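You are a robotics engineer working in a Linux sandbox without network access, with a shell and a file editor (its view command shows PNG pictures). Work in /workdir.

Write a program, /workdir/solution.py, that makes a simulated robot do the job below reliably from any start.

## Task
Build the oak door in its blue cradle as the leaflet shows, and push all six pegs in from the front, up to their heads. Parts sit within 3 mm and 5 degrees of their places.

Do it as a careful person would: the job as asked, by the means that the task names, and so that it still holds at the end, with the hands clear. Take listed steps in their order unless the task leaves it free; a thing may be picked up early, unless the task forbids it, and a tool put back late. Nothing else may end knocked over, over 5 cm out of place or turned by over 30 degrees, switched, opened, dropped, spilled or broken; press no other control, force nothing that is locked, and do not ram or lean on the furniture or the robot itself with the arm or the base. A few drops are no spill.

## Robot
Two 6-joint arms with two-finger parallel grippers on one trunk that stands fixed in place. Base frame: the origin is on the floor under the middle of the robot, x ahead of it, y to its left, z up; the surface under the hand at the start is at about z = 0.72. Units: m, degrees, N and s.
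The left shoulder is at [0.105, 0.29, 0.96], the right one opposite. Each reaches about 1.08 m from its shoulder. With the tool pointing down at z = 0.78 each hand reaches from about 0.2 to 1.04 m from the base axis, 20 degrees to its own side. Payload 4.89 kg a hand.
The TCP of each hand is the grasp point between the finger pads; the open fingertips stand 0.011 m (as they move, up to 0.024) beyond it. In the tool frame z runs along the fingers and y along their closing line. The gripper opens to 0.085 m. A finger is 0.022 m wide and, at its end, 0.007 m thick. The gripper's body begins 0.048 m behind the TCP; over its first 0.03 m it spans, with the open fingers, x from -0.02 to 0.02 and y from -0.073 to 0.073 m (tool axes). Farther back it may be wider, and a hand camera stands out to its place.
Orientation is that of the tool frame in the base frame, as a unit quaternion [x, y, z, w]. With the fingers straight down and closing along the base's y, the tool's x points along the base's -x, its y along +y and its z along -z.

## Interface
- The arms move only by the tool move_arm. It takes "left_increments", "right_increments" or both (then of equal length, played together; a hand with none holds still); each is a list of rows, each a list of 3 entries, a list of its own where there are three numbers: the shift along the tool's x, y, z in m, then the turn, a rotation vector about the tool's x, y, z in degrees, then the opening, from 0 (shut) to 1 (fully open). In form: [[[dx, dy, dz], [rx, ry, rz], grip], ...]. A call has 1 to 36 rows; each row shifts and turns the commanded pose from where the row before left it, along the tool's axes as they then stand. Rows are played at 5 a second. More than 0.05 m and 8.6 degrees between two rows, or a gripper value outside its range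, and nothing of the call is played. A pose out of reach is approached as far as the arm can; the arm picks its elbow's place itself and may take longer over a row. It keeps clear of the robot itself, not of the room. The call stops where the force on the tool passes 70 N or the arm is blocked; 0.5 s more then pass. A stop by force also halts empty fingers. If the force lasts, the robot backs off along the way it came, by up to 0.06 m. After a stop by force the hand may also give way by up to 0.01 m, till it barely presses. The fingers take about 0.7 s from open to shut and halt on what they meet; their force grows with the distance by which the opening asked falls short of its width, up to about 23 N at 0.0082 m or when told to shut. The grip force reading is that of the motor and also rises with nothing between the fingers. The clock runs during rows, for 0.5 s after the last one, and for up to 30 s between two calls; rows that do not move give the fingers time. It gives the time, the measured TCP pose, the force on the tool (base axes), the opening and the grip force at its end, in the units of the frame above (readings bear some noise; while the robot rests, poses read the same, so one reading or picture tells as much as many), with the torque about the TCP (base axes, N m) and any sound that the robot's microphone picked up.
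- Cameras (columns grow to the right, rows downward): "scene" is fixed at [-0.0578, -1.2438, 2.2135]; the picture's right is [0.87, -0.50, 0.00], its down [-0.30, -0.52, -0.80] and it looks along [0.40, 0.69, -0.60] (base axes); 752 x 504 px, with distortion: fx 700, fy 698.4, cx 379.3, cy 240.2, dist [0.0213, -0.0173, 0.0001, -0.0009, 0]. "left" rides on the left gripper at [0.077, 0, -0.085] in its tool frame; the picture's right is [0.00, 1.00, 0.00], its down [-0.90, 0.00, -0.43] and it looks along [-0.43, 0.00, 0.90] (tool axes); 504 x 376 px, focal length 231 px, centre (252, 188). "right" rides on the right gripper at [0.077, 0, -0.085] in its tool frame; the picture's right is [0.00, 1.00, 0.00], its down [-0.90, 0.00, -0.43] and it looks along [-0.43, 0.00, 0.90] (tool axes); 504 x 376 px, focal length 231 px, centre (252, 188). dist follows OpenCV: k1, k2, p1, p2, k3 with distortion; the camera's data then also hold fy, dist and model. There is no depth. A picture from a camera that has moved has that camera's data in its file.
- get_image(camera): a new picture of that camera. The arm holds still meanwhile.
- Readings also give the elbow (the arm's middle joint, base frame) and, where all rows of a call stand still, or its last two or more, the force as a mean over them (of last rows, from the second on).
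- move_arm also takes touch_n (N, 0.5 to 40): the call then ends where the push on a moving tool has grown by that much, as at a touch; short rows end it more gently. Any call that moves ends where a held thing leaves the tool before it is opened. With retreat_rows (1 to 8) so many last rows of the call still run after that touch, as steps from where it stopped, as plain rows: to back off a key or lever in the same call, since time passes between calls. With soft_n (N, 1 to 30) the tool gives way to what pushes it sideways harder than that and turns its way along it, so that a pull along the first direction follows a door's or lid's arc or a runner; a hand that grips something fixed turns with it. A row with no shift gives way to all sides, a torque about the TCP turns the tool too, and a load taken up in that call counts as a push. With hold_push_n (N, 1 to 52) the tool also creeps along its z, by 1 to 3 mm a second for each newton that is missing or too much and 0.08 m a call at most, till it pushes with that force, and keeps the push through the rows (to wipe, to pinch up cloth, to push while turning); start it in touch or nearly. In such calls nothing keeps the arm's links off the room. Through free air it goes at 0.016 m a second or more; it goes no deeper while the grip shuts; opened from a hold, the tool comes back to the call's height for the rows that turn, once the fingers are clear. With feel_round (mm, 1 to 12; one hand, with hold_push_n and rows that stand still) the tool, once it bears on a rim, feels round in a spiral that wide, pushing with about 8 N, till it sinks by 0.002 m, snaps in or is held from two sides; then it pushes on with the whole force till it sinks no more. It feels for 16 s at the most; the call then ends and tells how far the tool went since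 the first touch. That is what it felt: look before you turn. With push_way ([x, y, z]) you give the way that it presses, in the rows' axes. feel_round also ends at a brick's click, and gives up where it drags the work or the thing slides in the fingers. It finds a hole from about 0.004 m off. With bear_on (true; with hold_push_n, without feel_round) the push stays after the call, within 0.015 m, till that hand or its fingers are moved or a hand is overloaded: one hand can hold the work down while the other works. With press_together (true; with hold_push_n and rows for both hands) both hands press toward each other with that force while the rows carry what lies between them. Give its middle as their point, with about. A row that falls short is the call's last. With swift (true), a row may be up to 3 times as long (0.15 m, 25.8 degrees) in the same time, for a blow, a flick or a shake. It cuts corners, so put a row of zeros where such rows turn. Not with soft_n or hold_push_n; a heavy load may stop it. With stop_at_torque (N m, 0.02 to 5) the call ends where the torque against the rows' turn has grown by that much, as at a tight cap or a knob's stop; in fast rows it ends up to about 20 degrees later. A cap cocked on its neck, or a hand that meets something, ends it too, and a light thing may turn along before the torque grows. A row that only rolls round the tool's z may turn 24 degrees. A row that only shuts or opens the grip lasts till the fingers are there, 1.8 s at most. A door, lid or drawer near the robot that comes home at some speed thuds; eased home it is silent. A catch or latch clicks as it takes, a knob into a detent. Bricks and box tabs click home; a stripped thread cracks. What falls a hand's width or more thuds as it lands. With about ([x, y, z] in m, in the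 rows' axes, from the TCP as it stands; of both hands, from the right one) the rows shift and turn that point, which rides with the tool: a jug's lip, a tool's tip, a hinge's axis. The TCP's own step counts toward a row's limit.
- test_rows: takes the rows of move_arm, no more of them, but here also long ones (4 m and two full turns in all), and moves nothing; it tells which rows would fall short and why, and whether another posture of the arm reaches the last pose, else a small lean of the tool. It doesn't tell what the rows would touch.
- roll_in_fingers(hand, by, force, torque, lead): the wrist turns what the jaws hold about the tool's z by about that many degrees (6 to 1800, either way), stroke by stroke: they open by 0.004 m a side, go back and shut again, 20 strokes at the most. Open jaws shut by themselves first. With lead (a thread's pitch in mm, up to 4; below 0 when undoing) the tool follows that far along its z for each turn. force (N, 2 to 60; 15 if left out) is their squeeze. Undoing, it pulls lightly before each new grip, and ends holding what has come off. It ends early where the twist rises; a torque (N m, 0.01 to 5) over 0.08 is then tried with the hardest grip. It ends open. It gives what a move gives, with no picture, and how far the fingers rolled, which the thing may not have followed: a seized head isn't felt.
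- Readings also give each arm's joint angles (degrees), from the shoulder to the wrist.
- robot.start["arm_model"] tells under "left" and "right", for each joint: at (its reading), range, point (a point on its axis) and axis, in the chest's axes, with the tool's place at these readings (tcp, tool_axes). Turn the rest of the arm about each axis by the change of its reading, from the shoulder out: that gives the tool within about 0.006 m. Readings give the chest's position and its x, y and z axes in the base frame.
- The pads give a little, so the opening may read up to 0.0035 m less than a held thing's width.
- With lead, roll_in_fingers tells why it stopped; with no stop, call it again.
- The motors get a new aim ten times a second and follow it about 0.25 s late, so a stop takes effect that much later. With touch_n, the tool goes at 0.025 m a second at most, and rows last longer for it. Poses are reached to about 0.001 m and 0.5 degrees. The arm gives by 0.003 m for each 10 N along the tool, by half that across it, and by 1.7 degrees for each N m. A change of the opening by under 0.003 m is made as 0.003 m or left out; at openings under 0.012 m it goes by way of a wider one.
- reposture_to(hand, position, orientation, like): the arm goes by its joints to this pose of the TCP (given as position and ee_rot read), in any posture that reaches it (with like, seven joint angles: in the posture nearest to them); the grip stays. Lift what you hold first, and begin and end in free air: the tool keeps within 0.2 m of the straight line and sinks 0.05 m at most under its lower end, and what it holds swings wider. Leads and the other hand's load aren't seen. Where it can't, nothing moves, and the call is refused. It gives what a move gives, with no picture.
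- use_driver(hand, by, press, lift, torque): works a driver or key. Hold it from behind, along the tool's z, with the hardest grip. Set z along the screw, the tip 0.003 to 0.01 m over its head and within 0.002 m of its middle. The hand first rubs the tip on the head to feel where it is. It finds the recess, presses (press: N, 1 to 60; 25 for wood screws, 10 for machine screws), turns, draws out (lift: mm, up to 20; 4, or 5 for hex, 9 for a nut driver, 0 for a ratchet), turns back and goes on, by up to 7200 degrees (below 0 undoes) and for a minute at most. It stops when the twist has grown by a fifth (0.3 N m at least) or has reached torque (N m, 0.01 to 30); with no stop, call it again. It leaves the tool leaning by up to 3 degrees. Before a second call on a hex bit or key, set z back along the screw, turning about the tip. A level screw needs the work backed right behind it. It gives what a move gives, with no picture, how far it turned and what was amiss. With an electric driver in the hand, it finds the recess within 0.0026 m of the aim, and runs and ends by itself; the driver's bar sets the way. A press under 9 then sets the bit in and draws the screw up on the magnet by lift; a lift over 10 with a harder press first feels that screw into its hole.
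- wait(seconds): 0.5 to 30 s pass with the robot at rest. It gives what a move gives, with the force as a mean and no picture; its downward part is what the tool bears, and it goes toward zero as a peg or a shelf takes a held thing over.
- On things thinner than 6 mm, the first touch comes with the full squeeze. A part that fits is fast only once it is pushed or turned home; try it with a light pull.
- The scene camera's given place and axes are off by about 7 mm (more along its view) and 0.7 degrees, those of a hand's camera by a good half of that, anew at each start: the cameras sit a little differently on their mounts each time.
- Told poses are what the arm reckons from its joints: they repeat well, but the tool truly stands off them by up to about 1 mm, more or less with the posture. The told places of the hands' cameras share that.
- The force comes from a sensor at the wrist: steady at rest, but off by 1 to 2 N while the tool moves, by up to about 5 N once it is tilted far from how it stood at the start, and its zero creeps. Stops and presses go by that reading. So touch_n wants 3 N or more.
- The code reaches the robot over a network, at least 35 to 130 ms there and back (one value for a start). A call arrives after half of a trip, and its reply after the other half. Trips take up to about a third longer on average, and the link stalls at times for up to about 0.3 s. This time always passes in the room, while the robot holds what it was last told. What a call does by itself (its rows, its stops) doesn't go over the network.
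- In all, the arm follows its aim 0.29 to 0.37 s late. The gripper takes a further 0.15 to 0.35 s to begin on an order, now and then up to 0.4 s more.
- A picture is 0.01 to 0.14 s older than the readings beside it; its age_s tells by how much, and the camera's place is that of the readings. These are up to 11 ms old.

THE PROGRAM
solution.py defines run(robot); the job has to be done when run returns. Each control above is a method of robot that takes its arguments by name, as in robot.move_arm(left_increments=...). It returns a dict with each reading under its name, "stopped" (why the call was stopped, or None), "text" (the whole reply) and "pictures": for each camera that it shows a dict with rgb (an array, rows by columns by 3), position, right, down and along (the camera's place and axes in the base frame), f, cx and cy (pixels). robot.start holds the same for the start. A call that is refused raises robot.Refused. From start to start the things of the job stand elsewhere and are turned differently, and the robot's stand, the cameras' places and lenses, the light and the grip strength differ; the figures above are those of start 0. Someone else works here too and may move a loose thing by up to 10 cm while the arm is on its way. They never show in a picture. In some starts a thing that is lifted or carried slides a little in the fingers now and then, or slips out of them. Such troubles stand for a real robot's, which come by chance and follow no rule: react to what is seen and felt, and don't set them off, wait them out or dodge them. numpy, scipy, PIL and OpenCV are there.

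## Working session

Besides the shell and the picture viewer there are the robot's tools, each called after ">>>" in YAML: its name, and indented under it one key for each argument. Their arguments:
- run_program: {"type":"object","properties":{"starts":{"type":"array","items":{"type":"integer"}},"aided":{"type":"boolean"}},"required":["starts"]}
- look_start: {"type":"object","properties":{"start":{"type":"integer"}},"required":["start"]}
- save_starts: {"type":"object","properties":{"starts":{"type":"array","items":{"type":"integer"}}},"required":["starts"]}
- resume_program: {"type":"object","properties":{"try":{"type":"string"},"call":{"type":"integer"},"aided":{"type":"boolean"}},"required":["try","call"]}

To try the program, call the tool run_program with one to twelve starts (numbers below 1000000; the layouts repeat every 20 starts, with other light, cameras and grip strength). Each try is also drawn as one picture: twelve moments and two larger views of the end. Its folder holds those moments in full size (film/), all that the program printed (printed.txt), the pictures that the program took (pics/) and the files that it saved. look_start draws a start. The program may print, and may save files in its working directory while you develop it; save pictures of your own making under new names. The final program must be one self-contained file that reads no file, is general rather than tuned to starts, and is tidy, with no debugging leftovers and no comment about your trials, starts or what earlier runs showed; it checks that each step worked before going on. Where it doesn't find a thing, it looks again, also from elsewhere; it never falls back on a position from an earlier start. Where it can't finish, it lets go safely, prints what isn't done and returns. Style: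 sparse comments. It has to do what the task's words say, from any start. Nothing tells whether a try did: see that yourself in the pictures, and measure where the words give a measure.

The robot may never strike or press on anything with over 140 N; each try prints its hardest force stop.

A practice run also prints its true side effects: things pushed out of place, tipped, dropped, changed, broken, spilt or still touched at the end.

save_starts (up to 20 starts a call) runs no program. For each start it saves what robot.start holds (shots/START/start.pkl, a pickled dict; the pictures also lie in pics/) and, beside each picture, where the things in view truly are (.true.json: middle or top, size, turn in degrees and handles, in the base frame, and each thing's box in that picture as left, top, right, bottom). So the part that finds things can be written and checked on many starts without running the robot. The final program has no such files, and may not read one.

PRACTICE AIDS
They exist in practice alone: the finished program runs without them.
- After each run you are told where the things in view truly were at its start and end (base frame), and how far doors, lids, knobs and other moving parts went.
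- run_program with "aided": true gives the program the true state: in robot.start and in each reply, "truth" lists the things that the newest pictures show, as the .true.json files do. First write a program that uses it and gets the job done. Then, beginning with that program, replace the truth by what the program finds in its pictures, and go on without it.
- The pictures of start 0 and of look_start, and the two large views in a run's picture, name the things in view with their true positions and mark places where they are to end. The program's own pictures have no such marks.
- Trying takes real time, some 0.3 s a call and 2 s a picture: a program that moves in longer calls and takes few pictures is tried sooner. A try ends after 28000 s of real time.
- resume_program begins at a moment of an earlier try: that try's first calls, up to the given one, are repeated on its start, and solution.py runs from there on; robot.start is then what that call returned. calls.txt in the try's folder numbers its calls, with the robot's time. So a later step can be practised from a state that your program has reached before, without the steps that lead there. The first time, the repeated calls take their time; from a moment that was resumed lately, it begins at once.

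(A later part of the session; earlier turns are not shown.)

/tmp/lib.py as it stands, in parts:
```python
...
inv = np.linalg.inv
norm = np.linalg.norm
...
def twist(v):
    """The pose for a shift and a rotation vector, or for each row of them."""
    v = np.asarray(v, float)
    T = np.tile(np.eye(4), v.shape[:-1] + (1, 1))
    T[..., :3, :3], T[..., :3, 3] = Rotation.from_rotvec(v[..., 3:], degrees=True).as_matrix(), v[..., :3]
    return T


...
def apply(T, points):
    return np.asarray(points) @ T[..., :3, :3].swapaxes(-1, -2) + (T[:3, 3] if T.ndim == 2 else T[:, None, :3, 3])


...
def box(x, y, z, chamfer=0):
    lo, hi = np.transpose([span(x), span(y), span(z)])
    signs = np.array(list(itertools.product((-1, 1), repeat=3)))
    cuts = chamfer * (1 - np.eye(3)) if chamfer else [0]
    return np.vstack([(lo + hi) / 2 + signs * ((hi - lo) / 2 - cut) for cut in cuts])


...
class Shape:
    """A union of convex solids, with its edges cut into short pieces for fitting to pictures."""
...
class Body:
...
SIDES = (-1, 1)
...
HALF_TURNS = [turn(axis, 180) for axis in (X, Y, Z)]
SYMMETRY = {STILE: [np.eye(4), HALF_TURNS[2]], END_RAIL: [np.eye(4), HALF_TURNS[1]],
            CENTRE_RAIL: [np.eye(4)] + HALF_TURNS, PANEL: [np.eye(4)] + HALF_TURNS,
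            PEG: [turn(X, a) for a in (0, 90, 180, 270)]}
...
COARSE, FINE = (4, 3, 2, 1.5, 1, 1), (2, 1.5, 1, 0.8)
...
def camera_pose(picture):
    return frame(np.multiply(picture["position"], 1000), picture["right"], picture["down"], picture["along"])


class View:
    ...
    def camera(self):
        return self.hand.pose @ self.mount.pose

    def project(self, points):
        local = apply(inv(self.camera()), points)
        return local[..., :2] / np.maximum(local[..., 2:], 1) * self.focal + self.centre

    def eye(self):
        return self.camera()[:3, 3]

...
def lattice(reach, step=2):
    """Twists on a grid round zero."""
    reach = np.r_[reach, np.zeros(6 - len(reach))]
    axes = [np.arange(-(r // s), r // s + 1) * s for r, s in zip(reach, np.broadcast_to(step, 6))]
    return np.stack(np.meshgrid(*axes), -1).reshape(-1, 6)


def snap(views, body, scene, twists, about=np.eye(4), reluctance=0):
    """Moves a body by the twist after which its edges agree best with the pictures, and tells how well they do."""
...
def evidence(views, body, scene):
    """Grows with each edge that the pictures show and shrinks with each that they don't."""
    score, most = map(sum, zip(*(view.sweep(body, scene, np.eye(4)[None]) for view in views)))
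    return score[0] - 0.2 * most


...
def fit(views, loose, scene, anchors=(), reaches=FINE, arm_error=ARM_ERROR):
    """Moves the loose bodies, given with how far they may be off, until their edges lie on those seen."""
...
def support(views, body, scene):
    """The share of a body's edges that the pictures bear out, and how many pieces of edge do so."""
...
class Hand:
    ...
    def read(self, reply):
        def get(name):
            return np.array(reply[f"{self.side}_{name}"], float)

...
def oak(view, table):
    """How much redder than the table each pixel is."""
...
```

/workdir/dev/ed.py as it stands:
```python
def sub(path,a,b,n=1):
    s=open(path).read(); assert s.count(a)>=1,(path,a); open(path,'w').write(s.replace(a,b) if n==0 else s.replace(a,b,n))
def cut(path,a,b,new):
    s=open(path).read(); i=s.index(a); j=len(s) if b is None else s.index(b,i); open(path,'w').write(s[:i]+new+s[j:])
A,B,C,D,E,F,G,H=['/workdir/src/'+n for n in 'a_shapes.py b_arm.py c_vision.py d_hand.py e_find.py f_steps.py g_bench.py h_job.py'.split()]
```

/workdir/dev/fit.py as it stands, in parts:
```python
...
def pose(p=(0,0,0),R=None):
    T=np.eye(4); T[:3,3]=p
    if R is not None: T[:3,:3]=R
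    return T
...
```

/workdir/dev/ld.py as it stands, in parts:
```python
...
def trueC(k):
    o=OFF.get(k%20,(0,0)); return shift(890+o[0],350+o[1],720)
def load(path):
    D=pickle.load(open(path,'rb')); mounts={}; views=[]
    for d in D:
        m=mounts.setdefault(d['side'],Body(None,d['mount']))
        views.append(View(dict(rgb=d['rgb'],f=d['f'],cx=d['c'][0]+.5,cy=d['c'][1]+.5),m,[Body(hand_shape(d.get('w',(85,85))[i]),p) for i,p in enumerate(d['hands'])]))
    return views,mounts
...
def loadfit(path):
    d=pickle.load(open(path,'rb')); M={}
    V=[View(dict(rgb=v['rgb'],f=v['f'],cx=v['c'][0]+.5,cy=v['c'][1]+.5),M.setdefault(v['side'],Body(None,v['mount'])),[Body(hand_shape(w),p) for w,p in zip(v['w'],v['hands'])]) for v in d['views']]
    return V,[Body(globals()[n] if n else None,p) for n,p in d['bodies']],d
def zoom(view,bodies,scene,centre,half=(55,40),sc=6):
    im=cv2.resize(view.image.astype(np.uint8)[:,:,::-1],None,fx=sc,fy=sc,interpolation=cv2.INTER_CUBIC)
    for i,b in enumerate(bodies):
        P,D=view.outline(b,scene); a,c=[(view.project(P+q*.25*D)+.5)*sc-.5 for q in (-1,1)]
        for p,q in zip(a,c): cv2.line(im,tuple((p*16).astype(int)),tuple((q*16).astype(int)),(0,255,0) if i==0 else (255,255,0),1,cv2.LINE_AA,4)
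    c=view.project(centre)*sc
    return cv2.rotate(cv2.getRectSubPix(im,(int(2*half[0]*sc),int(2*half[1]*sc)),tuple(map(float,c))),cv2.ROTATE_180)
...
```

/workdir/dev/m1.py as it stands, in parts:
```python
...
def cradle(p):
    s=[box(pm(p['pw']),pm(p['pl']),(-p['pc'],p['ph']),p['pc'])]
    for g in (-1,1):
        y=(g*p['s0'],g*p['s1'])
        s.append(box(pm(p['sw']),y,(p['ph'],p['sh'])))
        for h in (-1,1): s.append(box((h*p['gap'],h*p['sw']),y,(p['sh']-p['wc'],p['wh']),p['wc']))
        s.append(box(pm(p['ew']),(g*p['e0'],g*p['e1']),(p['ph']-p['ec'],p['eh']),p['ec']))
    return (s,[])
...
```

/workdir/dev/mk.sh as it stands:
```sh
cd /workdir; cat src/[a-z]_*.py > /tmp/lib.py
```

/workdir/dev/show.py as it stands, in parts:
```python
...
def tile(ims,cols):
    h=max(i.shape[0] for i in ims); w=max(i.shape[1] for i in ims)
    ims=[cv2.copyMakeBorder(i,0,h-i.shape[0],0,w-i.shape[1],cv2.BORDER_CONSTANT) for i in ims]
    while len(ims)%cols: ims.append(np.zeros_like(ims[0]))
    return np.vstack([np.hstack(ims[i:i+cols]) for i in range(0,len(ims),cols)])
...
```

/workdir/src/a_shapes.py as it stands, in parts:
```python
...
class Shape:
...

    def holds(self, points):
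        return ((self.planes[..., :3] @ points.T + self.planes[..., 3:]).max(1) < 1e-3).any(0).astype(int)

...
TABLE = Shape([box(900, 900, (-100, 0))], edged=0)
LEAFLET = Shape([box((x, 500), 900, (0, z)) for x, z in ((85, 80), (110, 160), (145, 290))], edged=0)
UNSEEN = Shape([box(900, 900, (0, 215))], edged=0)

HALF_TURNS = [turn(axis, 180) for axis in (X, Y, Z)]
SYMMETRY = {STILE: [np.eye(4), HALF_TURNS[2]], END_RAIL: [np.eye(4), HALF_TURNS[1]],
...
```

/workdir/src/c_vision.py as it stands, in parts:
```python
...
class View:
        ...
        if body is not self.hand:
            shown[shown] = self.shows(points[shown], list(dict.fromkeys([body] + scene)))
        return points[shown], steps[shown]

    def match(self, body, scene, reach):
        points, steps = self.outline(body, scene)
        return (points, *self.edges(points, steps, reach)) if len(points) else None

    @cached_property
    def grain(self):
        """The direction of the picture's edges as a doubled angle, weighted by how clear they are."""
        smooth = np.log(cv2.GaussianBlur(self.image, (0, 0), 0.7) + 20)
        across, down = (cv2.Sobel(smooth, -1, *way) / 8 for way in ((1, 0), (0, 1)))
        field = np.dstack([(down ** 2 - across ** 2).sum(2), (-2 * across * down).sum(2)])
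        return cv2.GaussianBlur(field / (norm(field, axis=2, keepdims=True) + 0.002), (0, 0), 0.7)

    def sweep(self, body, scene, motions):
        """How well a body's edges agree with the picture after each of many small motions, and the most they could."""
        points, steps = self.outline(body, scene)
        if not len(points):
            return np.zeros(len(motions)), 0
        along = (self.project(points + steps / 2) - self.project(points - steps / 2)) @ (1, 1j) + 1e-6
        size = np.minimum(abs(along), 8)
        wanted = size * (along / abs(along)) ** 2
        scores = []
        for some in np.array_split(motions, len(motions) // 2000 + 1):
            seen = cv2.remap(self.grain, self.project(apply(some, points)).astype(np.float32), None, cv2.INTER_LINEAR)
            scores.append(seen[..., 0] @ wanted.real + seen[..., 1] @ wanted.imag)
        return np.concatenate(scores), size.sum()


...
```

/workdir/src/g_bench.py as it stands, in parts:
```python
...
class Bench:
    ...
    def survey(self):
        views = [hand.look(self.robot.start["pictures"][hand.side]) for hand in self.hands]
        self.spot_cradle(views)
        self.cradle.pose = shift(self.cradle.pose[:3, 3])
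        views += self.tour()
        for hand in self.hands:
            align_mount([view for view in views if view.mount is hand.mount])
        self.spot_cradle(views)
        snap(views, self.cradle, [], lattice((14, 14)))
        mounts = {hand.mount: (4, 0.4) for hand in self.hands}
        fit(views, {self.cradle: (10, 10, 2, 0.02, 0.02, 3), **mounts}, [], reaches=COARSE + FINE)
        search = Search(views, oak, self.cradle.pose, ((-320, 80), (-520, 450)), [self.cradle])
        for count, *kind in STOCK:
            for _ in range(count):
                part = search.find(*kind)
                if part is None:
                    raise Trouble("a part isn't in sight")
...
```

View /workdir/v/a.png

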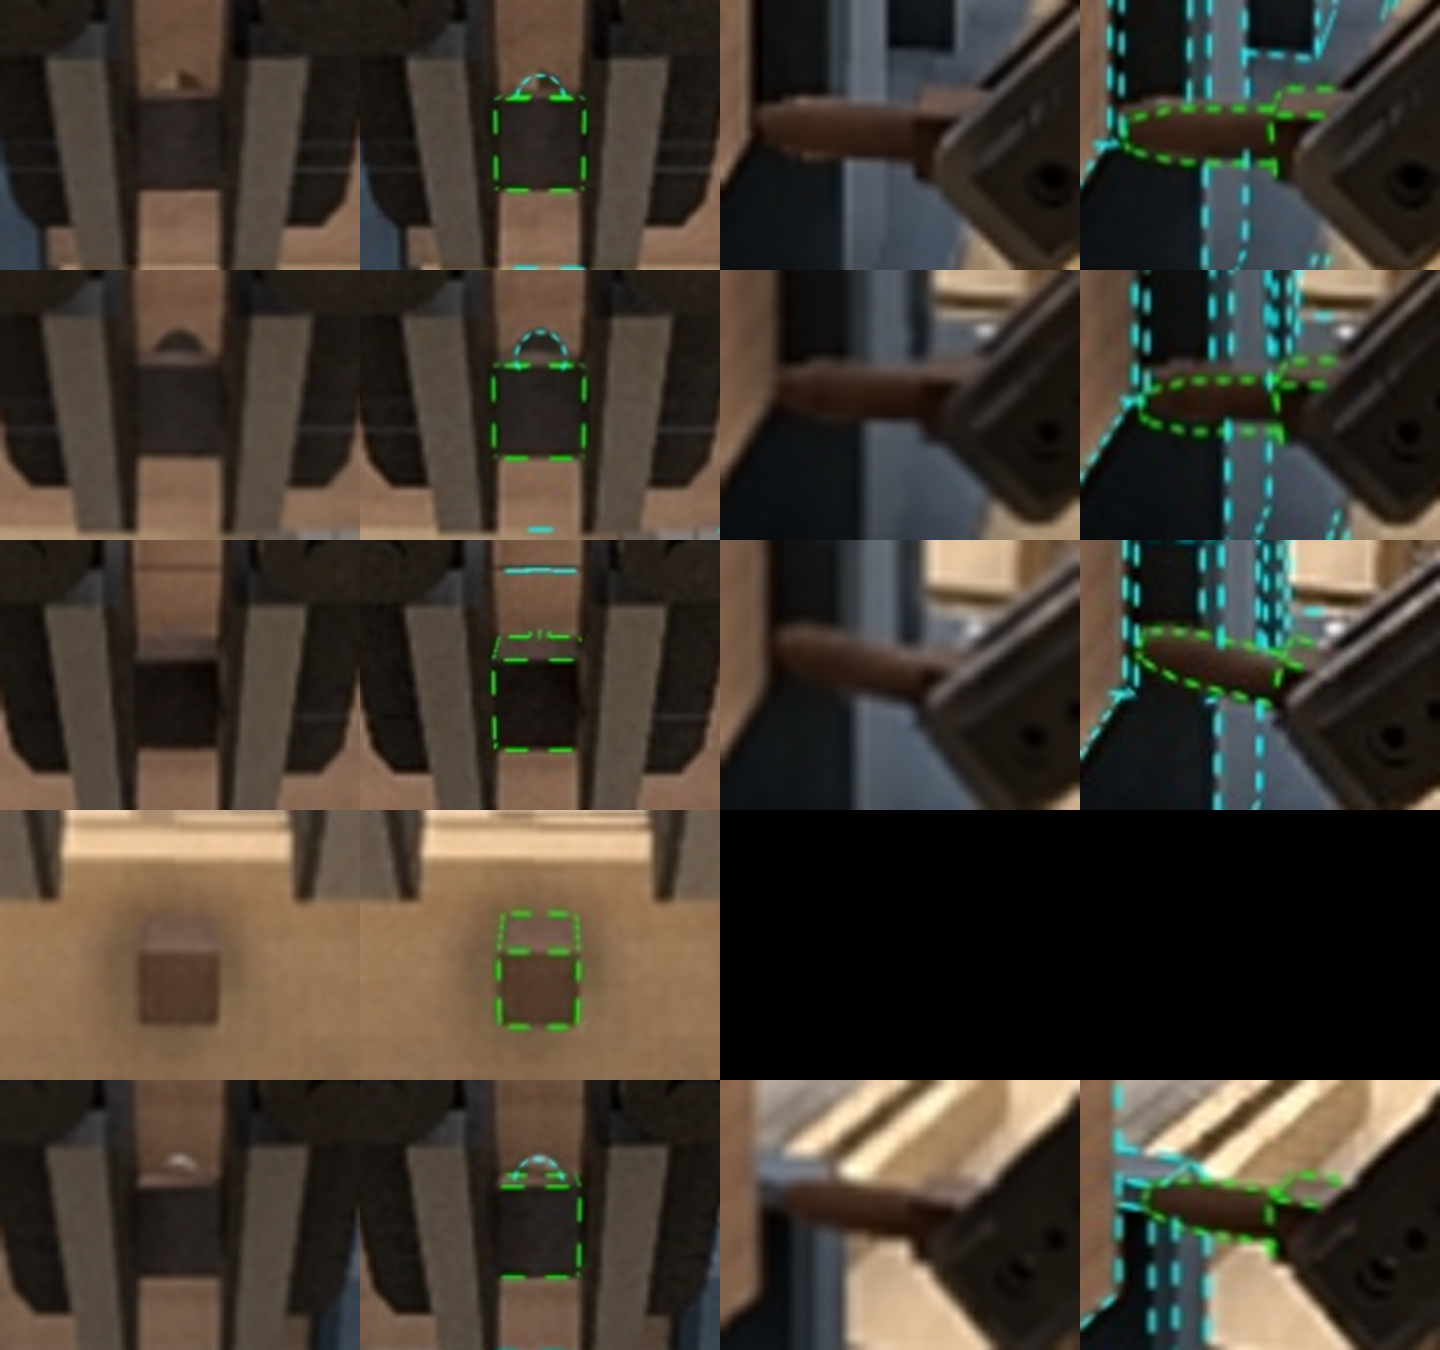

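```bash
cd /workdir && export OMP_NUM_THREADS=1 OPENBLAS_NUM_THREADS=1 && cat dev/show.py | head -20; cat > dev/tv.py <<'EOF'
exec(open('/workdir/dev/ld.py').read())
# RUN:TOUR:view,view ... raw and oak mask
ims=[]
for a in sys.argv[1:]:
    run,n,idx=a.split(':'); V,B,d=loadfit(f'/workdir/runs/{run}/tour{n}.pkl')
    for i in map(int,idx.split(',')):
        v=V[i]; m=oak(v,B[0].pose)
        ims+=[cv2.rotate(x[:300],cv2.ROTATE_180) for x in (v.image.astype(np.uint8)[:,:,::-1],np.dstack([m*255]*3).astype(np.uint8))]
ims+=[ims[0]*0]*(-len(ims)%4)
cv2.imwrite('/workdir/v/a.png',cv2.resize(np.vstack([np.hstack(ims[i:i+4]) for i in range(0,len(ims),4)]),None,fx=.8,fy=.8,interpolation=cv2.INTER_AREA))
EOF
python3 dev/tv.py 014_start20:2:0,1 014_start21:2:1,2 014_start22:2:0,1 014_start23:2:2,5 014_start27:2:0,1 014_start26:2:0,1
```

```text
import sys,pickle,cv2,numpy as np
def tile(ims,cols):
    h=max(i.shape[0] for i in ims); w=max(i.shape[1] for i in ims)
    ims=[cv2.copyMakeBorder(i,0,h-i.shape[0],0,w-i.shape[1],cv2.BORDER_CONSTANT) for i in ims]
    while len(ims)%cols: ims.append(np.zeros_like(ims[0]))
    return np.vstack([np.hstack(ims[i:i+cols]) for i in range(0,len(ims),cols)])
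if __name__=='__main__':
    S=pickle.load(open(sys.argv[1],'rb')); out=sys.argv[2]; sc=float(sys.argv[3]); cols=int(sys.argv[4])
    ims=[]
    for a in sys.argv[5:]:
        n,*crop=a.split(':')
        im=S[n]['pic']['rgb'][:,:,::-1]
        x0,y0,x1,y1=map(int,crop[0].split(',')) if crop else (0,0,504,290)
        im=cv2.resize(im[y0:y1,x0:x1],None,fx=sc,fy=sc,interpolation=cv2.INTER_CUBIC)
        im=cv2.rotate(im,cv2.ROTATE_180).copy()
        cv2.putText(im,n,(5,20),0,0.7,(0,255,255),2); ims.append(im)
    cv2.imwrite(out,tile(ims,cols))
```

View /workdir/v/a.png

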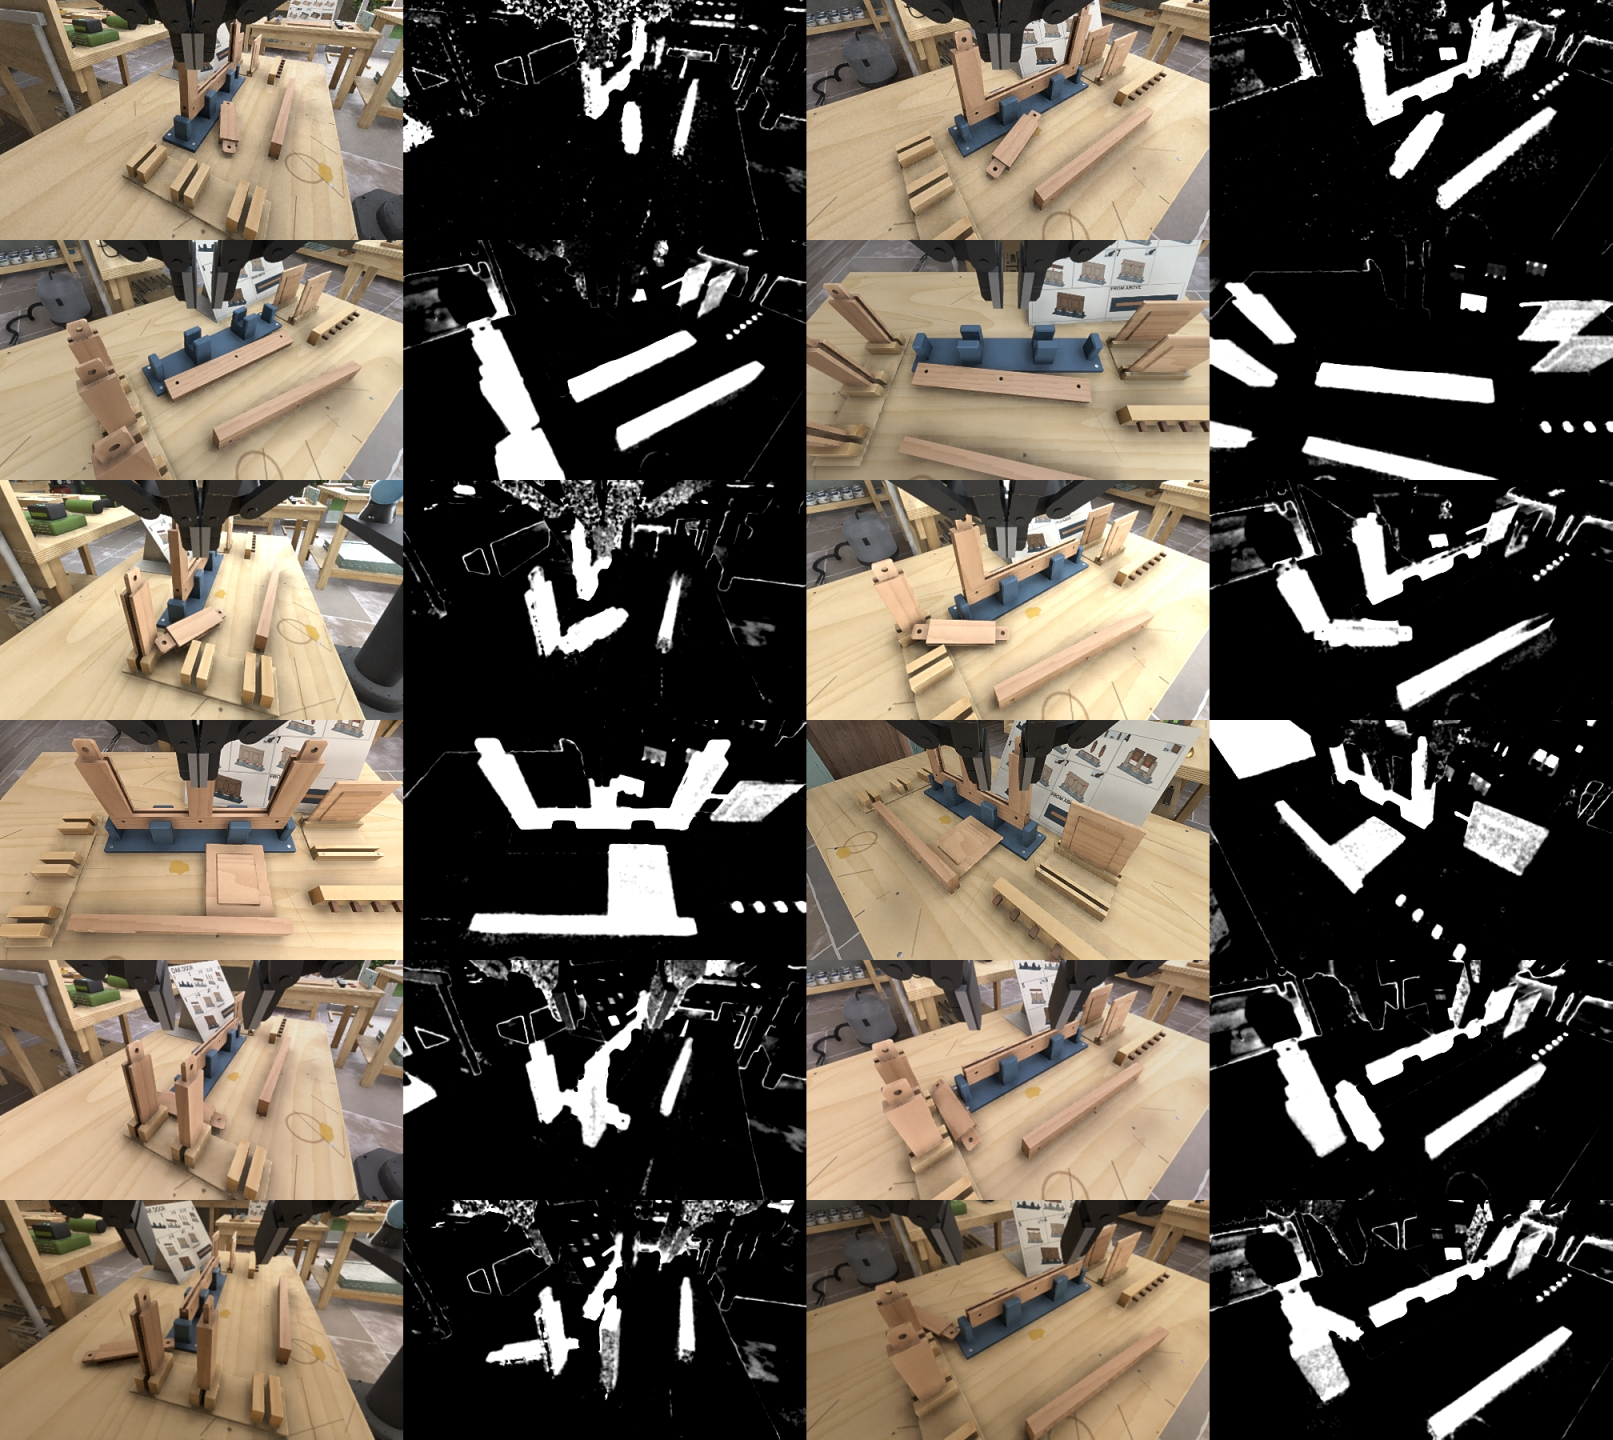

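```bash
cd /workdir && export OMP_NUM_THREADS=1 OPENBLAS_NUM_THREADS=1 && cat > /tmp/q.py <<'EOF'
exec(open('/workdir/dev/ld.py').read())
for k in range(20):
    seen={}
    for f in glob.glob(f'/workdir/shots/{k}/pics/*.true.json'):
        J=json.load(open(f)); L=J if isinstance(J,list) else J.get('things',J)
        for t in L:
            n=t.get('name') or t.get('what')
            if not any(w in n for w in ('stile','rail','panel','peg')): seen[n]={a:b for a,b in t.items() if a in('middle','top','size','turn','turn_deg','yaw')}
    print(k,[(n,(np.array(v.get('middle',v.get('top')))*1000-trueC(k)[:3,3]).round(),v.get('size')) for n,v in seen.items()])
ims=[]
for k in (0,4,5,1):
    st=pickle.load(open(f'/workdir/shots/{k}/start.pkl','rb')); p=st['pictures']['scene']; T=camera_pose(p); im=cv2.resize(p['rgb'][:,:,::-1].copy(),None,fx=2,fy=2,interpolation=cv2.INTER_CUBIC)
    def pr(P):
        l=apply(inv(T),apply(trueC(k),P)); return ((l[:,:2]/l[:,2:]*p['f']+[p['cx'],p['cy']])*2).astype(np.int32)
    for x in (-300,0,300): cv2.polylines(im,[pr(np.array([(x,-700,0),(x,700,0)]))],False,(0,255,0),1)
    for y in (-700,-500,0,500,700): cv2.polylines(im,[pr(np.array([(-300,y,0),(300,y,0)]))],False,(0,255,0),1)
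    c=pr(np.zeros((1,3)))[0]; ims.append(cv2.getRectSubPix(im,(800,560),tuple(map(float,c))))
cv2.imwrite('/workdir/v/a.png',tile(ims,2))
EOF
python3 /tmp/q.py | cut -c1-250 | awk 'NR<=7 || /leaflet/'
```

```text
0 []
1 []
2 []
3 []
4 []
5 []
6 []Traceback (most recent call last):
  File "/tmp/q.py", line 9, in <module>
    print(k,[(n,(np.array(v.get('middle',v.get('top')))*1000-trueC(k)[:3,3]).round(),v.get('size')) for n,v in seen.items()])
                 ~~~~~~~~~~~~~~~~~~~~~~~~~~~~~~~~~~~~~~^~~~~
TypeError: unsupported operand type(s) for *: 'NoneType' and 'int'
```

View /workdir/v/a.png

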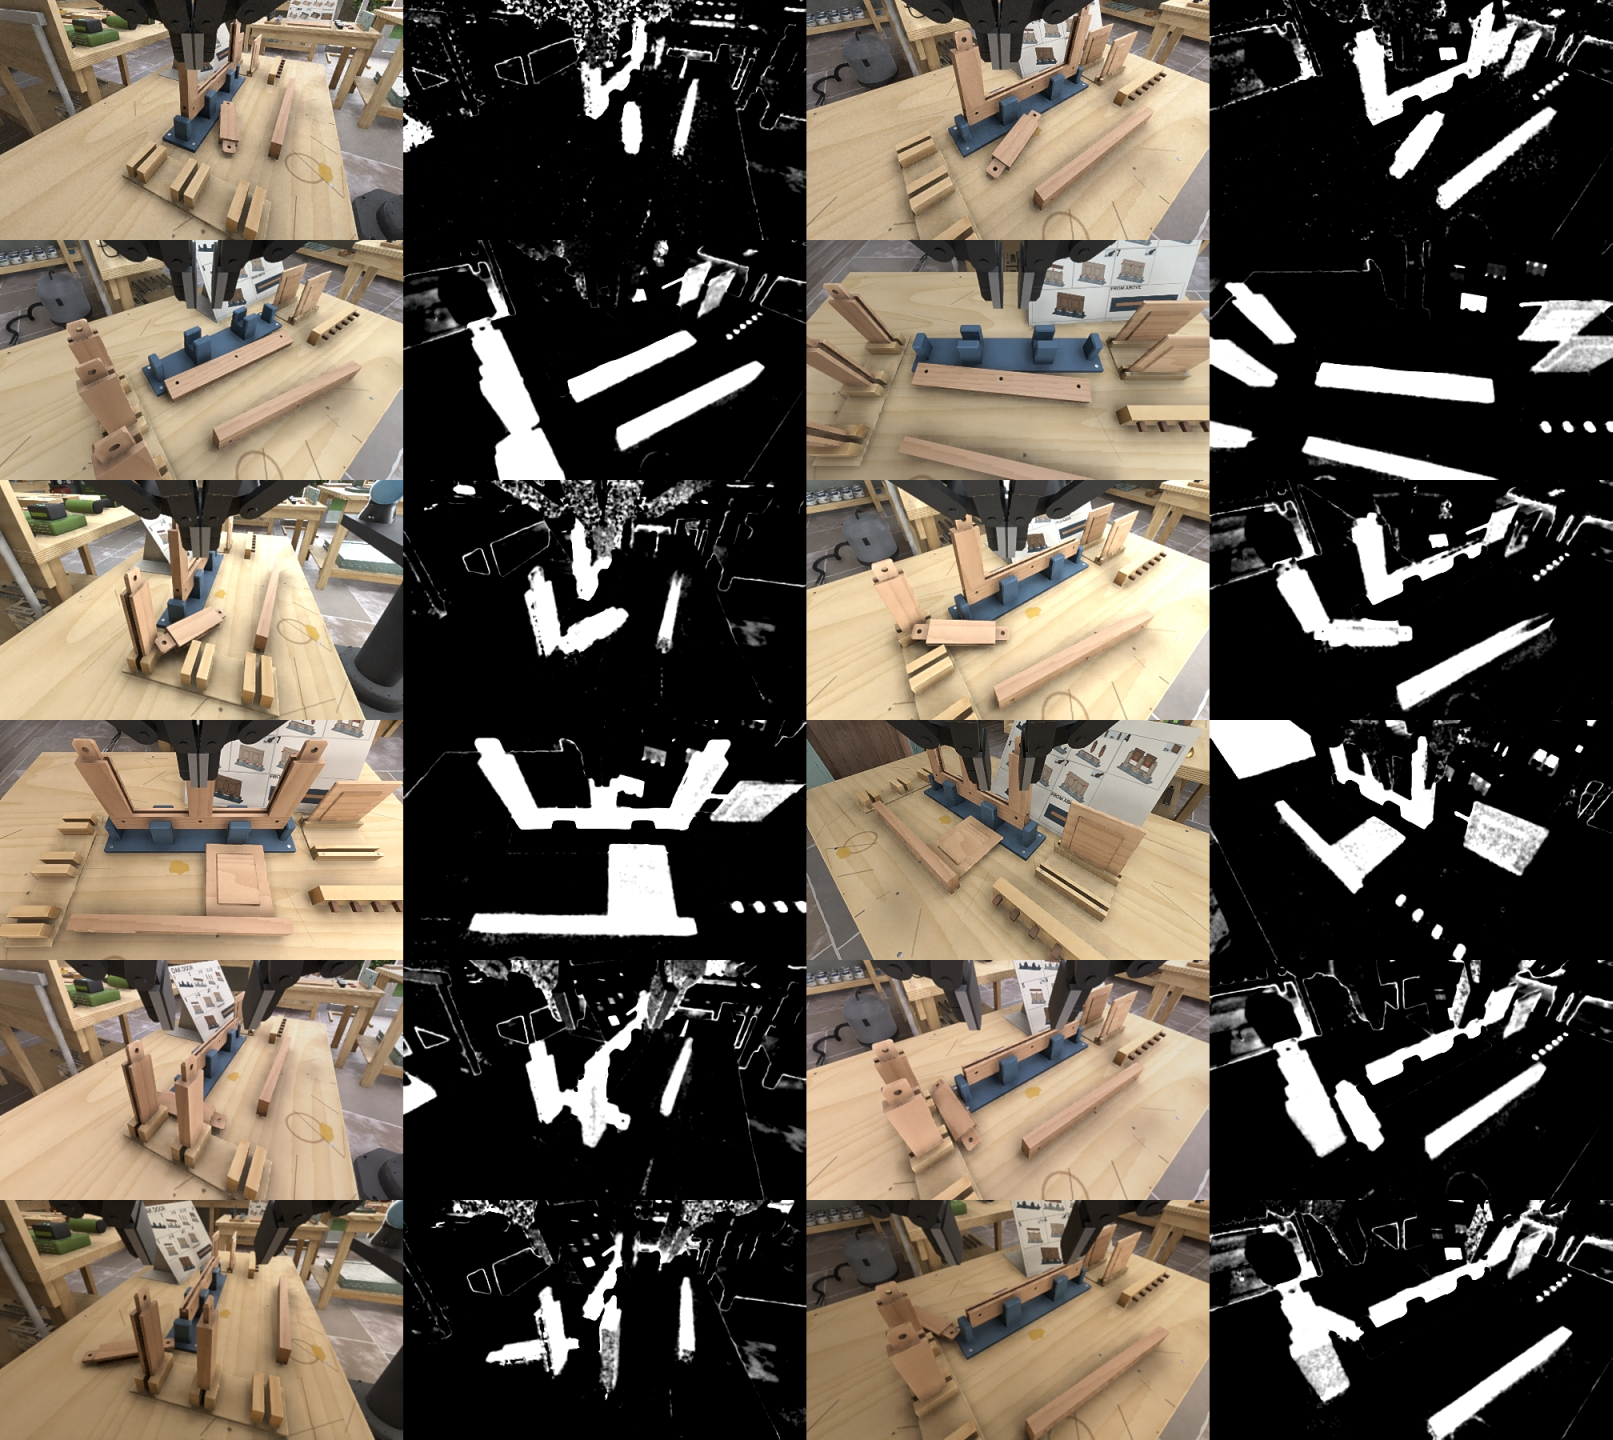

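```bash
cd /workdir && export OMP_NUM_THREADS=1 OPENBLAS_NUM_THREADS=1 && python3 - <<'EOF'
s=open('/tmp/q.py').read()
s=s.replace("seen[n]={a:b for a,b in t.items() if a in('middle','top','size','turn','turn_deg','yaw')}","seen[n]=t")
s=s.replace("print(k,[(n,(np.array(v.get('middle',v.get('top')))*1000-trueC(k)[:3,3]).round(),v.get('size')) for n,v in seen.items()])","if seen: print(k,trueC(k)[:3,3],seen)")
exec(s)
EOF
```

```text
11 [840. 300. 720.] {'door leaflet': {'name': 'door leaflet', 'centre': [1.034, -0.025, 0.853], 'size': [0.42, 0.193, 0.265], 'yaw': -87.0, 'tilt': 0, 'foot_top_z': [0.72, 0.985], 'box': [0, 246, 167, 376]}}
```

View /workdir/v/a.png

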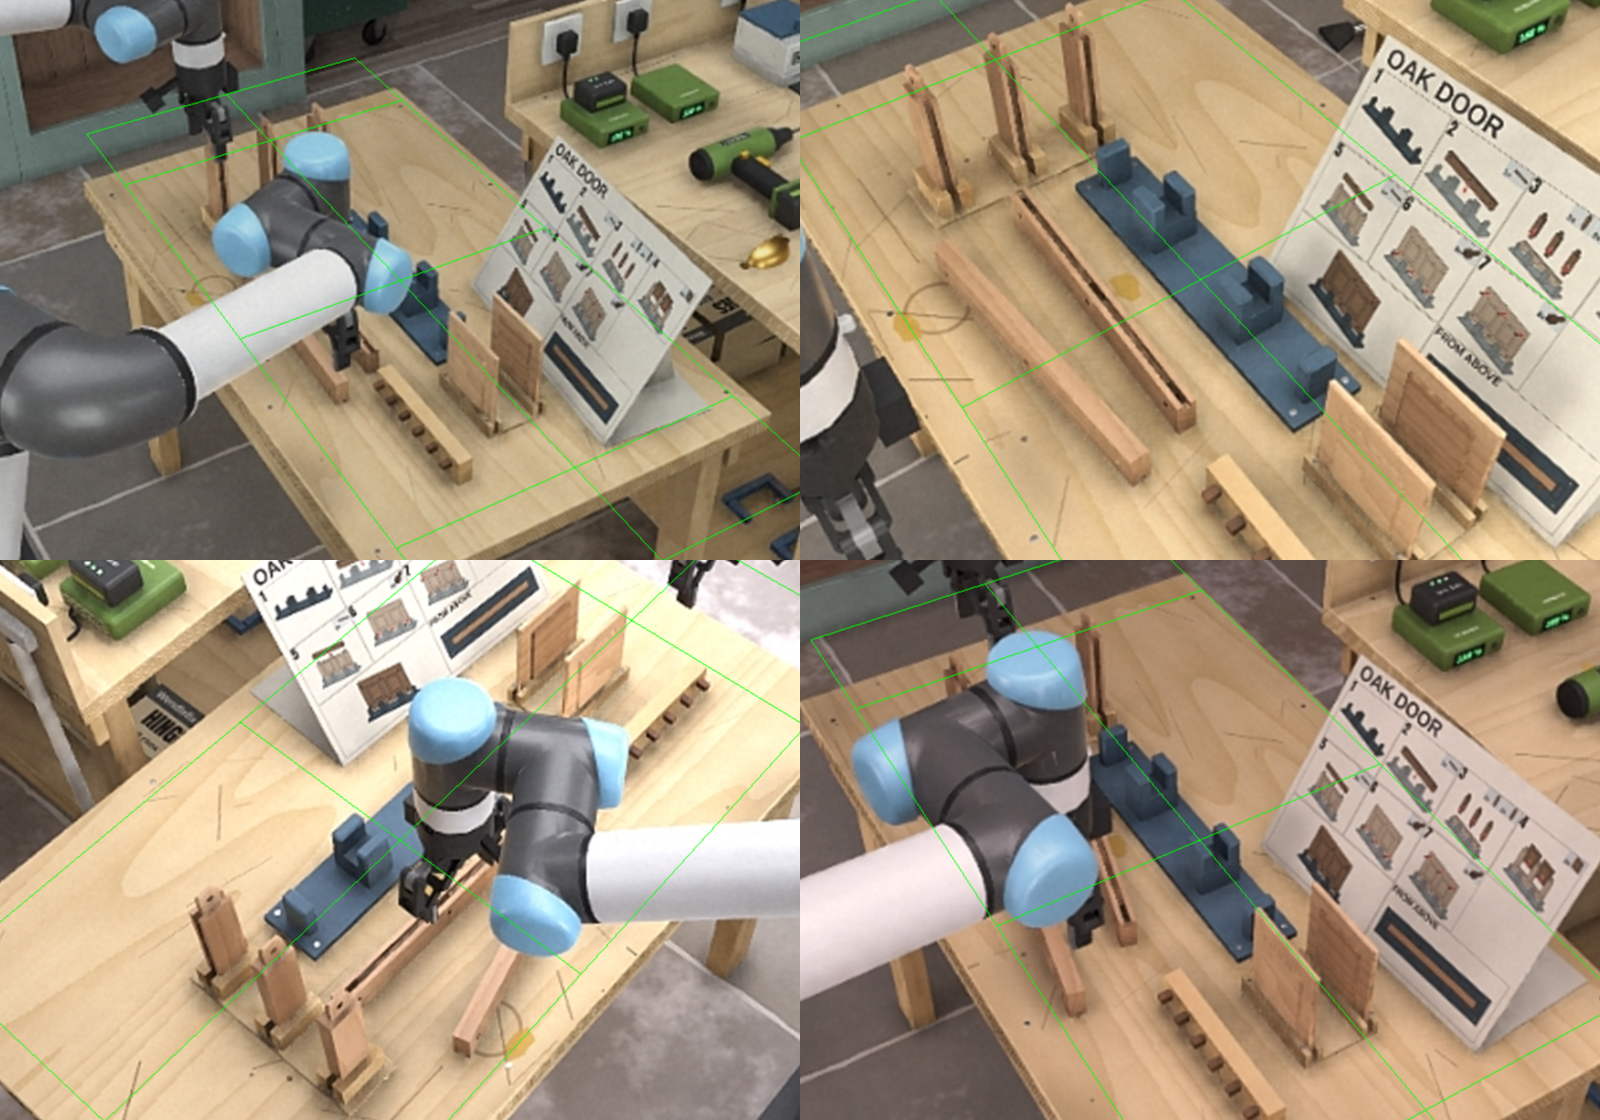

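```bash
cd /workdir && export OMP_NUM_THREADS=1 OPENBLAS_NUM_THREADS=1 && cat > /tmp/q.py <<'EOF'
exec(open('/workdir/dev/ld.py').read())
ims=[]
for k in range(20):
    st=pickle.load(open(f'/workdir/shots/{k}/start.pkl','rb')); p=st['pictures']['scene']; T=camera_pose(p)
    g=np.dstack(np.meshgrid(np.arange(620,-620,-4.),np.arange(420,-60,-4.)))[:,:,::-1]; P=np.dstack([g,g[...,:1]*0]).reshape(-1,3)
    l=apply(inv(T),apply(trueC(k),P)); px=(l[:,:2]/l[:,2:]*p['f']+[p['cx'],p['cy']]).reshape(g.shape).astype(np.float32)
    im=cv2.remap(p['rgb'][:,:,::-1].copy(),px,None,cv2.INTER_LINEAR); cv2.line(im,(145,0),(145,84),(0,255,0),1); cv2.line(im,(145,84),(310,84),(0,255,0),1); cv2.putText(im,str(k),(3,14),0,.5,(0,0,255),1); ims.append(im)
cv2.imwrite('/workdir/v/a.png',tile(ims,4))
EOF
python3 /tmp/q.py
```

```text
(no output)
```

View /workdir/v/a.png

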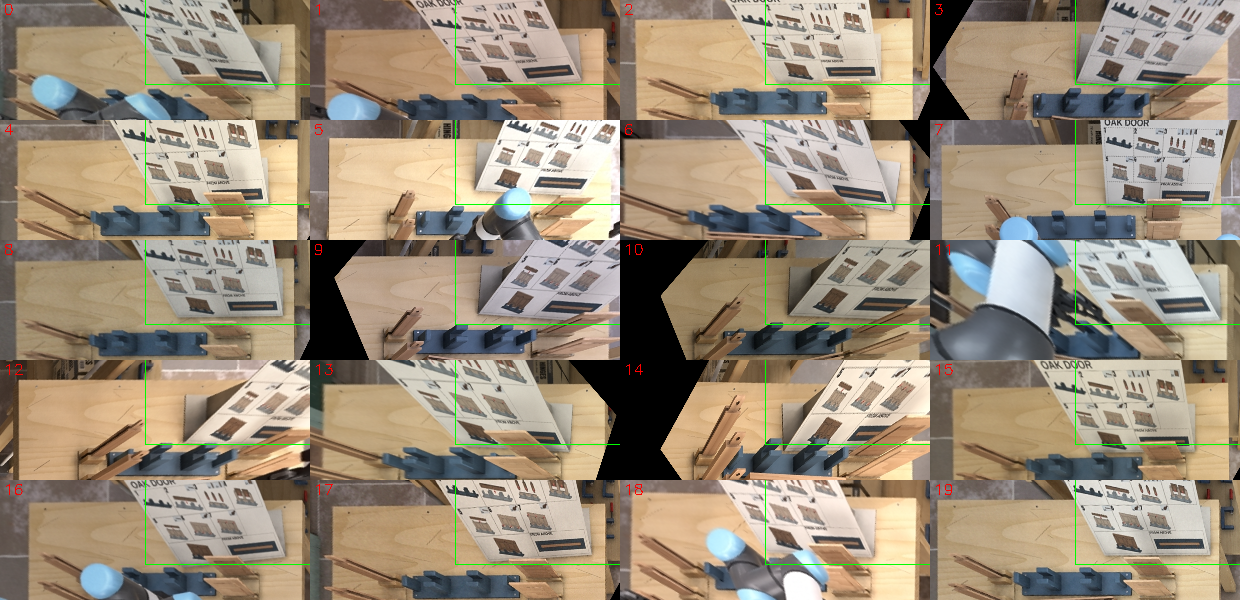

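```bash
cd /workdir && export OMP_NUM_THREADS=1 OPENBLAS_NUM_THREADS=1 && cat > /tmp/e.py <<'EOF'
exec(open('/workdir/dev/ed.py').read())
sub(A,"LEAFLET = Shape([box((x, 500), 900, (0, z))","LEAFLET = Shape([box((x, 500), (-900, 60), (0, z))")
sub(A,'''    def holds(self, points):''','''    @cached_property
    def skin(self):
        """Points spread over the faces of the bounds, and their normals scaled by the area that each stands for."""
        points, areas = [], []
        for (lo, hi), axis, side in itertools.product(self.bounds, range(3), SIDES):
            counts = np.where(np.eye(3)[axis], 1, np.clip((hi - lo) // 9, 2, 8)).astype(int)
            shares = (np.indices(counts).reshape(3, -1).T + 0.5) / counts
            shares[:, axis] = side > 0
            normal = side * np.eye(3)[axis]
            for point in lo + shares * (hi - lo):
                if not ((self.bounds[:, 0] < point + normal) & (point + normal < self.bounds[:, 1])).all(1).any():
                    points.append(point)
                    areas.append(normal * np.delete((hi - lo) / counts, axis).prod())
        return np.array(points), np.array(areas)

    def holds(self, points):''')
sub(G,"snap(views, self.cradle, [], lattice((14, 14)))","snap(views, self.cradle, [], lattice((14, 14, 0, 0, 0, 5), (2, 2, 1, 1, 1, 0.5)), self.cradle.pose)")
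open(E,'a').write('''

class Hunt:
    """Looks for oak parts that may lie anyhow, in the oak that the known bodies don't account for."""

    def __init__(self, views, table):
        self.views, self.table, self.random = views, table, np.random.default_rng(0)
        self.colours = [oak(view, table) for view in views]
        self.known, self.votes, self.masks = [], [], {}

    def covered(self, view, bodies):
        for body in bodies:
            if (view, body, body.pose.tobytes()) not in self.masks:
                self.masks[view, body, body.pose.tobytes()] = view.covered([body]) > 0.3
        return np.any([self.masks[view, body, body.pose.tobytes()] for body in bodies], 0)

    def assume(self, known):
        """Each pixel votes for or against a further part; it abstains where a known body may hide one."""
        self.known = known
        self.votes = [colour * ~self.covered(view, view.hands + [b for b in known if b.shape in SYMMETRY])
                      - (1 - colour) * ~self.covered(view, view.hands + known)
                      for view, colour in zip(self.views, self.colours)]

    def poll(self, points):
        return [cv2.remap(votes, view.project(points).astype(np.float32), None, cv2.INTER_LINEAR)
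                for view, votes in zip(self.views, self.votes)]

    def agreement(self, shape, poses):
        """For each pose, the share of the shape's outline that shows as oak less the share that doesn't."""
        points, areas = shape.skin
        points, total = apply(poses, points), 0
        for view, votes in zip(self.views, self.poll(points)):
            sight = ((view.eye() - poses[:, :3, 3])[:, None] @ poses[:, :3, :3])[:, 0]
            total += (votes * abs(sight @ areas.T)).sum(1) / norm(sight, axis=1)
        sunk = (self.table[2, 3] - points[..., 2].min(1)).clip(0)
        return 2 * total / (len(self.views) * norm(areas, axis=1).sum()) - 0.02 * sunk

    def seeds(self, count):
        """Places that show as unaccounted oak from many sides."""
        places = []
        for view, votes in zip(self.views, self.votes):
            pixels = self.random.permutation(np.argwhere(votes > 0.5))[:3000, ::-1]
            rays = np.c_[(pixels - view.centre) / view.focal, np.ones(len(pixels))] @ view.camera()[:3, :3].T
            heights = self.table[2, 3] + 3 + 280 * self.random.random((20, len(rays))) ** 3
            found = view.eye() + rays * ((heights - view.eye()[2]) / rays[:, 2])[..., None]
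            places.append(found[(abs(apply(inv(self.table), found)) < (360, 600, 300)).all(2)])
        places = np.vstack(places + [self.table[:3, 3]])
        scores = np.concatenate([sum(np.minimum(votes, 2 * votes) for votes in self.poll(some[None]))[0]
                                 for some in np.array_split(places, len(places) // 30000 + 1)])
        best = places[np.argsort(-scores)[:20000]]
        first = np.sort(np.unique(best // 8, axis=0, return_index=True)[1])[:count]
        return np.resize(best[first], (count, 3))

    def climb(self, shape, poses):
        """Lets many guesses wander towards better agreement, dropping the worst as their steps shrink."""
        size, rounds = norm(shape.hi), 36
        for i, step in enumerate(np.geomspace(size / 4, 0.5, rounds)):
            tries = max(14, 700 // len(poses))
            twists = self.random.normal(size=(len(poses) * tries, 6)) * np.repeat((step, np.degrees(step / size)), 3)
            twists[:, 3:] *= np.minimum(size / np.hypot(np.roll(shape.hi, 1), np.roll(shape.hi, 2)), 6)
            moves = twist(twists * (self.random.random(twists.shape) < 0.5)).reshape(len(poses), tries, 4, 4)
            moves[:, 0] = np.eye(4)
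            moves[:, 1:4] = moves[:, 1:4] @ QUARTER_TURNS[self.random.integers(24, size=(len(poses), 3))]
            trials = poses[:, None] @ moves
            scores = self.agreement(shape, trials.reshape(-1, 4, 4)).reshape(len(poses), tries)
            order = np.argsort(-scores.max(1))[:max(4, int(200 * 0.87 ** i))]
            poses = trials[order, scores[order].argmax(1)]
        return poses[0]

    def find(self, part):
        """Moves a part to where it agrees best with the pictures."""
        guesses = twist(np.c_[self.seeds(200), Rotation.random(200, 0).as_rotvec(degrees=True)])
        guesses[:10] = part.pose
        part.pose = self.climb(part.shape, guesses)
        polish(self.views, part, self.known)


def polish(views, part, scene):
    """Lays a roughly known part on the edges seen, and turns it the right way round."""
    reach = np.r_[2, 2, 2, np.degrees(2 / np.hypot(np.roll(part.shape.hi, 1), np.roll(part.shape.hi, 2)))]
    twists = np.random.default_rng(0).normal(size=(4000, 6)) * reach
    twists[0] = 0
    for scale in (1, 0.5):
        snap(views, part, scene, scale * twists, part.pose, 0.01)
    fit(views, {part: tuple(reach)}, scene, reaches=COARSE[2:], arm_error=(0.3, 0.05))
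    others = [body for body in scene if body is not part]
    part.pose = max((part.pose @ flip for flip in [np.eye(4)] + HALF_TURNS),
                    key=lambda pose: evidence(views, Body(part.shape, pose), others))
''')
sub(A,"HALF_TURNS = ","QUARTER_TURNS = twist(np.c_[np.zeros((24, 3)), Rotation.create_group(\"O\").as_rotvec(degrees=True)])\nHALF_TURNS = ")
EOF
python3 /tmp/e.py && sh dev/mk.sh && cat > dev/th.py <<'EOF'
exec(open('/workdir/dev/ld.py').read())
ims=[]
for a in sys.argv[1:]:
    run,n=a.split(':'); V,B,d=loadfit(f'/workdir/runs/{run}/tour{n}.pkl'); t=time.time()
    H=Hunt(V,B[0].pose); parts=[b for b in B if b.shape in SYMMETRY]; sc=[]
    for p in parts:
        H.assume([b for b in B if b is not p]); sc.append(H.agreement(p.shape,p.pose[None])[0])
    sup=[support(V,p,B)[0] for p in parts]
    print(run,len(V),'t%.1f'%(time.time()-t),np.round(sc,2),np.round(sup,2))
    p=parts[np.argmin(np.add(sc,sup))]; H.assume([b for b in B if b is not p]); t=time.time(); H.find(p)
    print('   t%.1f'%(time.time()-t),p.pose[:3,3].round(1),p.pose[2,:3],'agree %.2f'%H.agreement(p.shape,p.pose[None])[0],np.round(support(V,p,B),2),[round(evidence(V,Body(p.shape,p.pose@f),H.known)) for f in [np.eye(4)]+HALF_TURNS])
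    for v in sorted(V,key=lambda v:-support([v],p,B)[1])[:2]:
        h=norm(p.shape.hi)*240/norm(v.eye()-p.pose[:3,3])+8; ims.append(cv2.resize(zoom(v,[p],B,p.pose[:3,3],(h,h*.7),max(2,int(200/h))),(380,266),interpolation=cv2.INTER_AREA))
cv2.imwrite('/workdir/v/a.png',tile(ims,4))
EOF
python3 dev/th.py 014_start{20,21,22,23,26,27,30}:2 012_start0:2
```

```text
014_start20 8 t1.8 [0.6  0.   0.43 0.48 0.39 0.42 0.18 0.23 0.41 0.48 0.67 0.39 0.56] [0.59 0.15 0.64 0.65 0.62 0.54 0.57 0.53 0.54 0.52 0.77 0.63 0.64]
   t2.7 [809.1 448.7 737.9] [-0.99 -0.15 -0.06] agree 1.04 [  0.72 343.7 ] [1842, 1834, 1837, 1837]
014_start21 8 t1.7 [-0.02  0.52  0.34  0.6   0.52  0.42  0.35  0.4   0.39  0.27  0.22  0.27  0.45] [0.16 0.74 0.66 0.65 0.64 0.76 0.75 0.68 0.7  0.72 0.73 0.59 0.58]
   t2.8 [766.  113.6 737.6] [-0.98 -0.01 -0.19] agree 1.04 [  0.62 490.36] [3812, 2733, 2733, 3812]
014_start22 8 t1.9 [ 0.46 -0.01  0.6   0.5   0.42  0.38  0.27  0.4   0.24  0.27  0.41  0.67  0.37] [0.75 0.25 0.64 0.79 0.75 0.76 0.77 0.76 0.8  0.62 0.58 0.8  0.75]
   t2.5 [789.8 515.  750.1] [ 0.93 -0.32 -0.19] agree 0.82 [  0.69 248.07] [1302, 1266, 1300, 1248]
014_start23 8 t1.8 [ 0.63  0.42  0.48  0.43  0.39  0.2   0.27 -0.05  0.64  0.56  0.5   0.49  0.32] [0.29 0.75 0.73 0.75 0.74 0.78 0.76 0.25 0.6  0.77 0.69 0.65 0.54]
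   t3.7 [789.7 177.  730. ] [ 1.    0.01 -0.07] agree 1.18 [  0.65 448.61] [2139, 1851, 1995, 1995]
014_start26 8 t1.5 [ 0.47 -0.22  0.55  0.45  0.38  0.38  0.26  0.39  0.32  0.18  0.34  0.45  0.71] [0.68 0.14 0.67 0.6  0.65 0.67 0.55 0.68 0.62 0.48 0.6  0.45 0.4 ]
   t2.1 [940.3 452.5 734.9] [ 1.   -0.05 -0.03] agree 0.45 [  0.63 102.29] [467, 379, 455, 387]
014_start27 8 t1.7 [ 0.67 -0.26  0.55  0.34  0.17  0.51  0.42  0.47  0.44  0.26  0.36  0.47  0.75] [0.67 0.21 0.58 0.59 0.76 0.71 0.79 0.73 0.77 0.77 0.6  0.54 0.77]
   t2.2 [864.7 577.3 739.5] [ 0.92 -0.4  -0.  ] agree 0.52 [  0.69 188.05] [743, 473, 740, 461]
014_start30 8 t1.5 [0.26 0.01 0.26 0.33 0.25 0.34 0.19 0.14 0.25 0.19 0.02 0.   0.03] [0.83 0.13 0.82 0.77 0.74 0.75 0.58 0.47 0.43 0.68 0.56 0.65 0.64]
   t0.8 [ 956.  -207.9  764.6] [0.16 0.62 0.77] agree 0.66 [ 0.57 25.56] [214, 214, 169, 169]
012_start0 8 t1.6 [ 0.62  0.41  0.37  0.36  0.38  0.26  0.14 -0.05  0.48  0.28  0.46  0.19  0.17] [0.65 0.71 0.76 0.69 0.71 0.72 0.77 0.22 0.74 0.69 0.37 0.62 0.41]
   t3.2 [ 865.1 -148.1  793.7] [-0.01 -0.01 -1.  ] agree 0.23 [  0.6 212.3] [1021, 952, 955, 1019]
```

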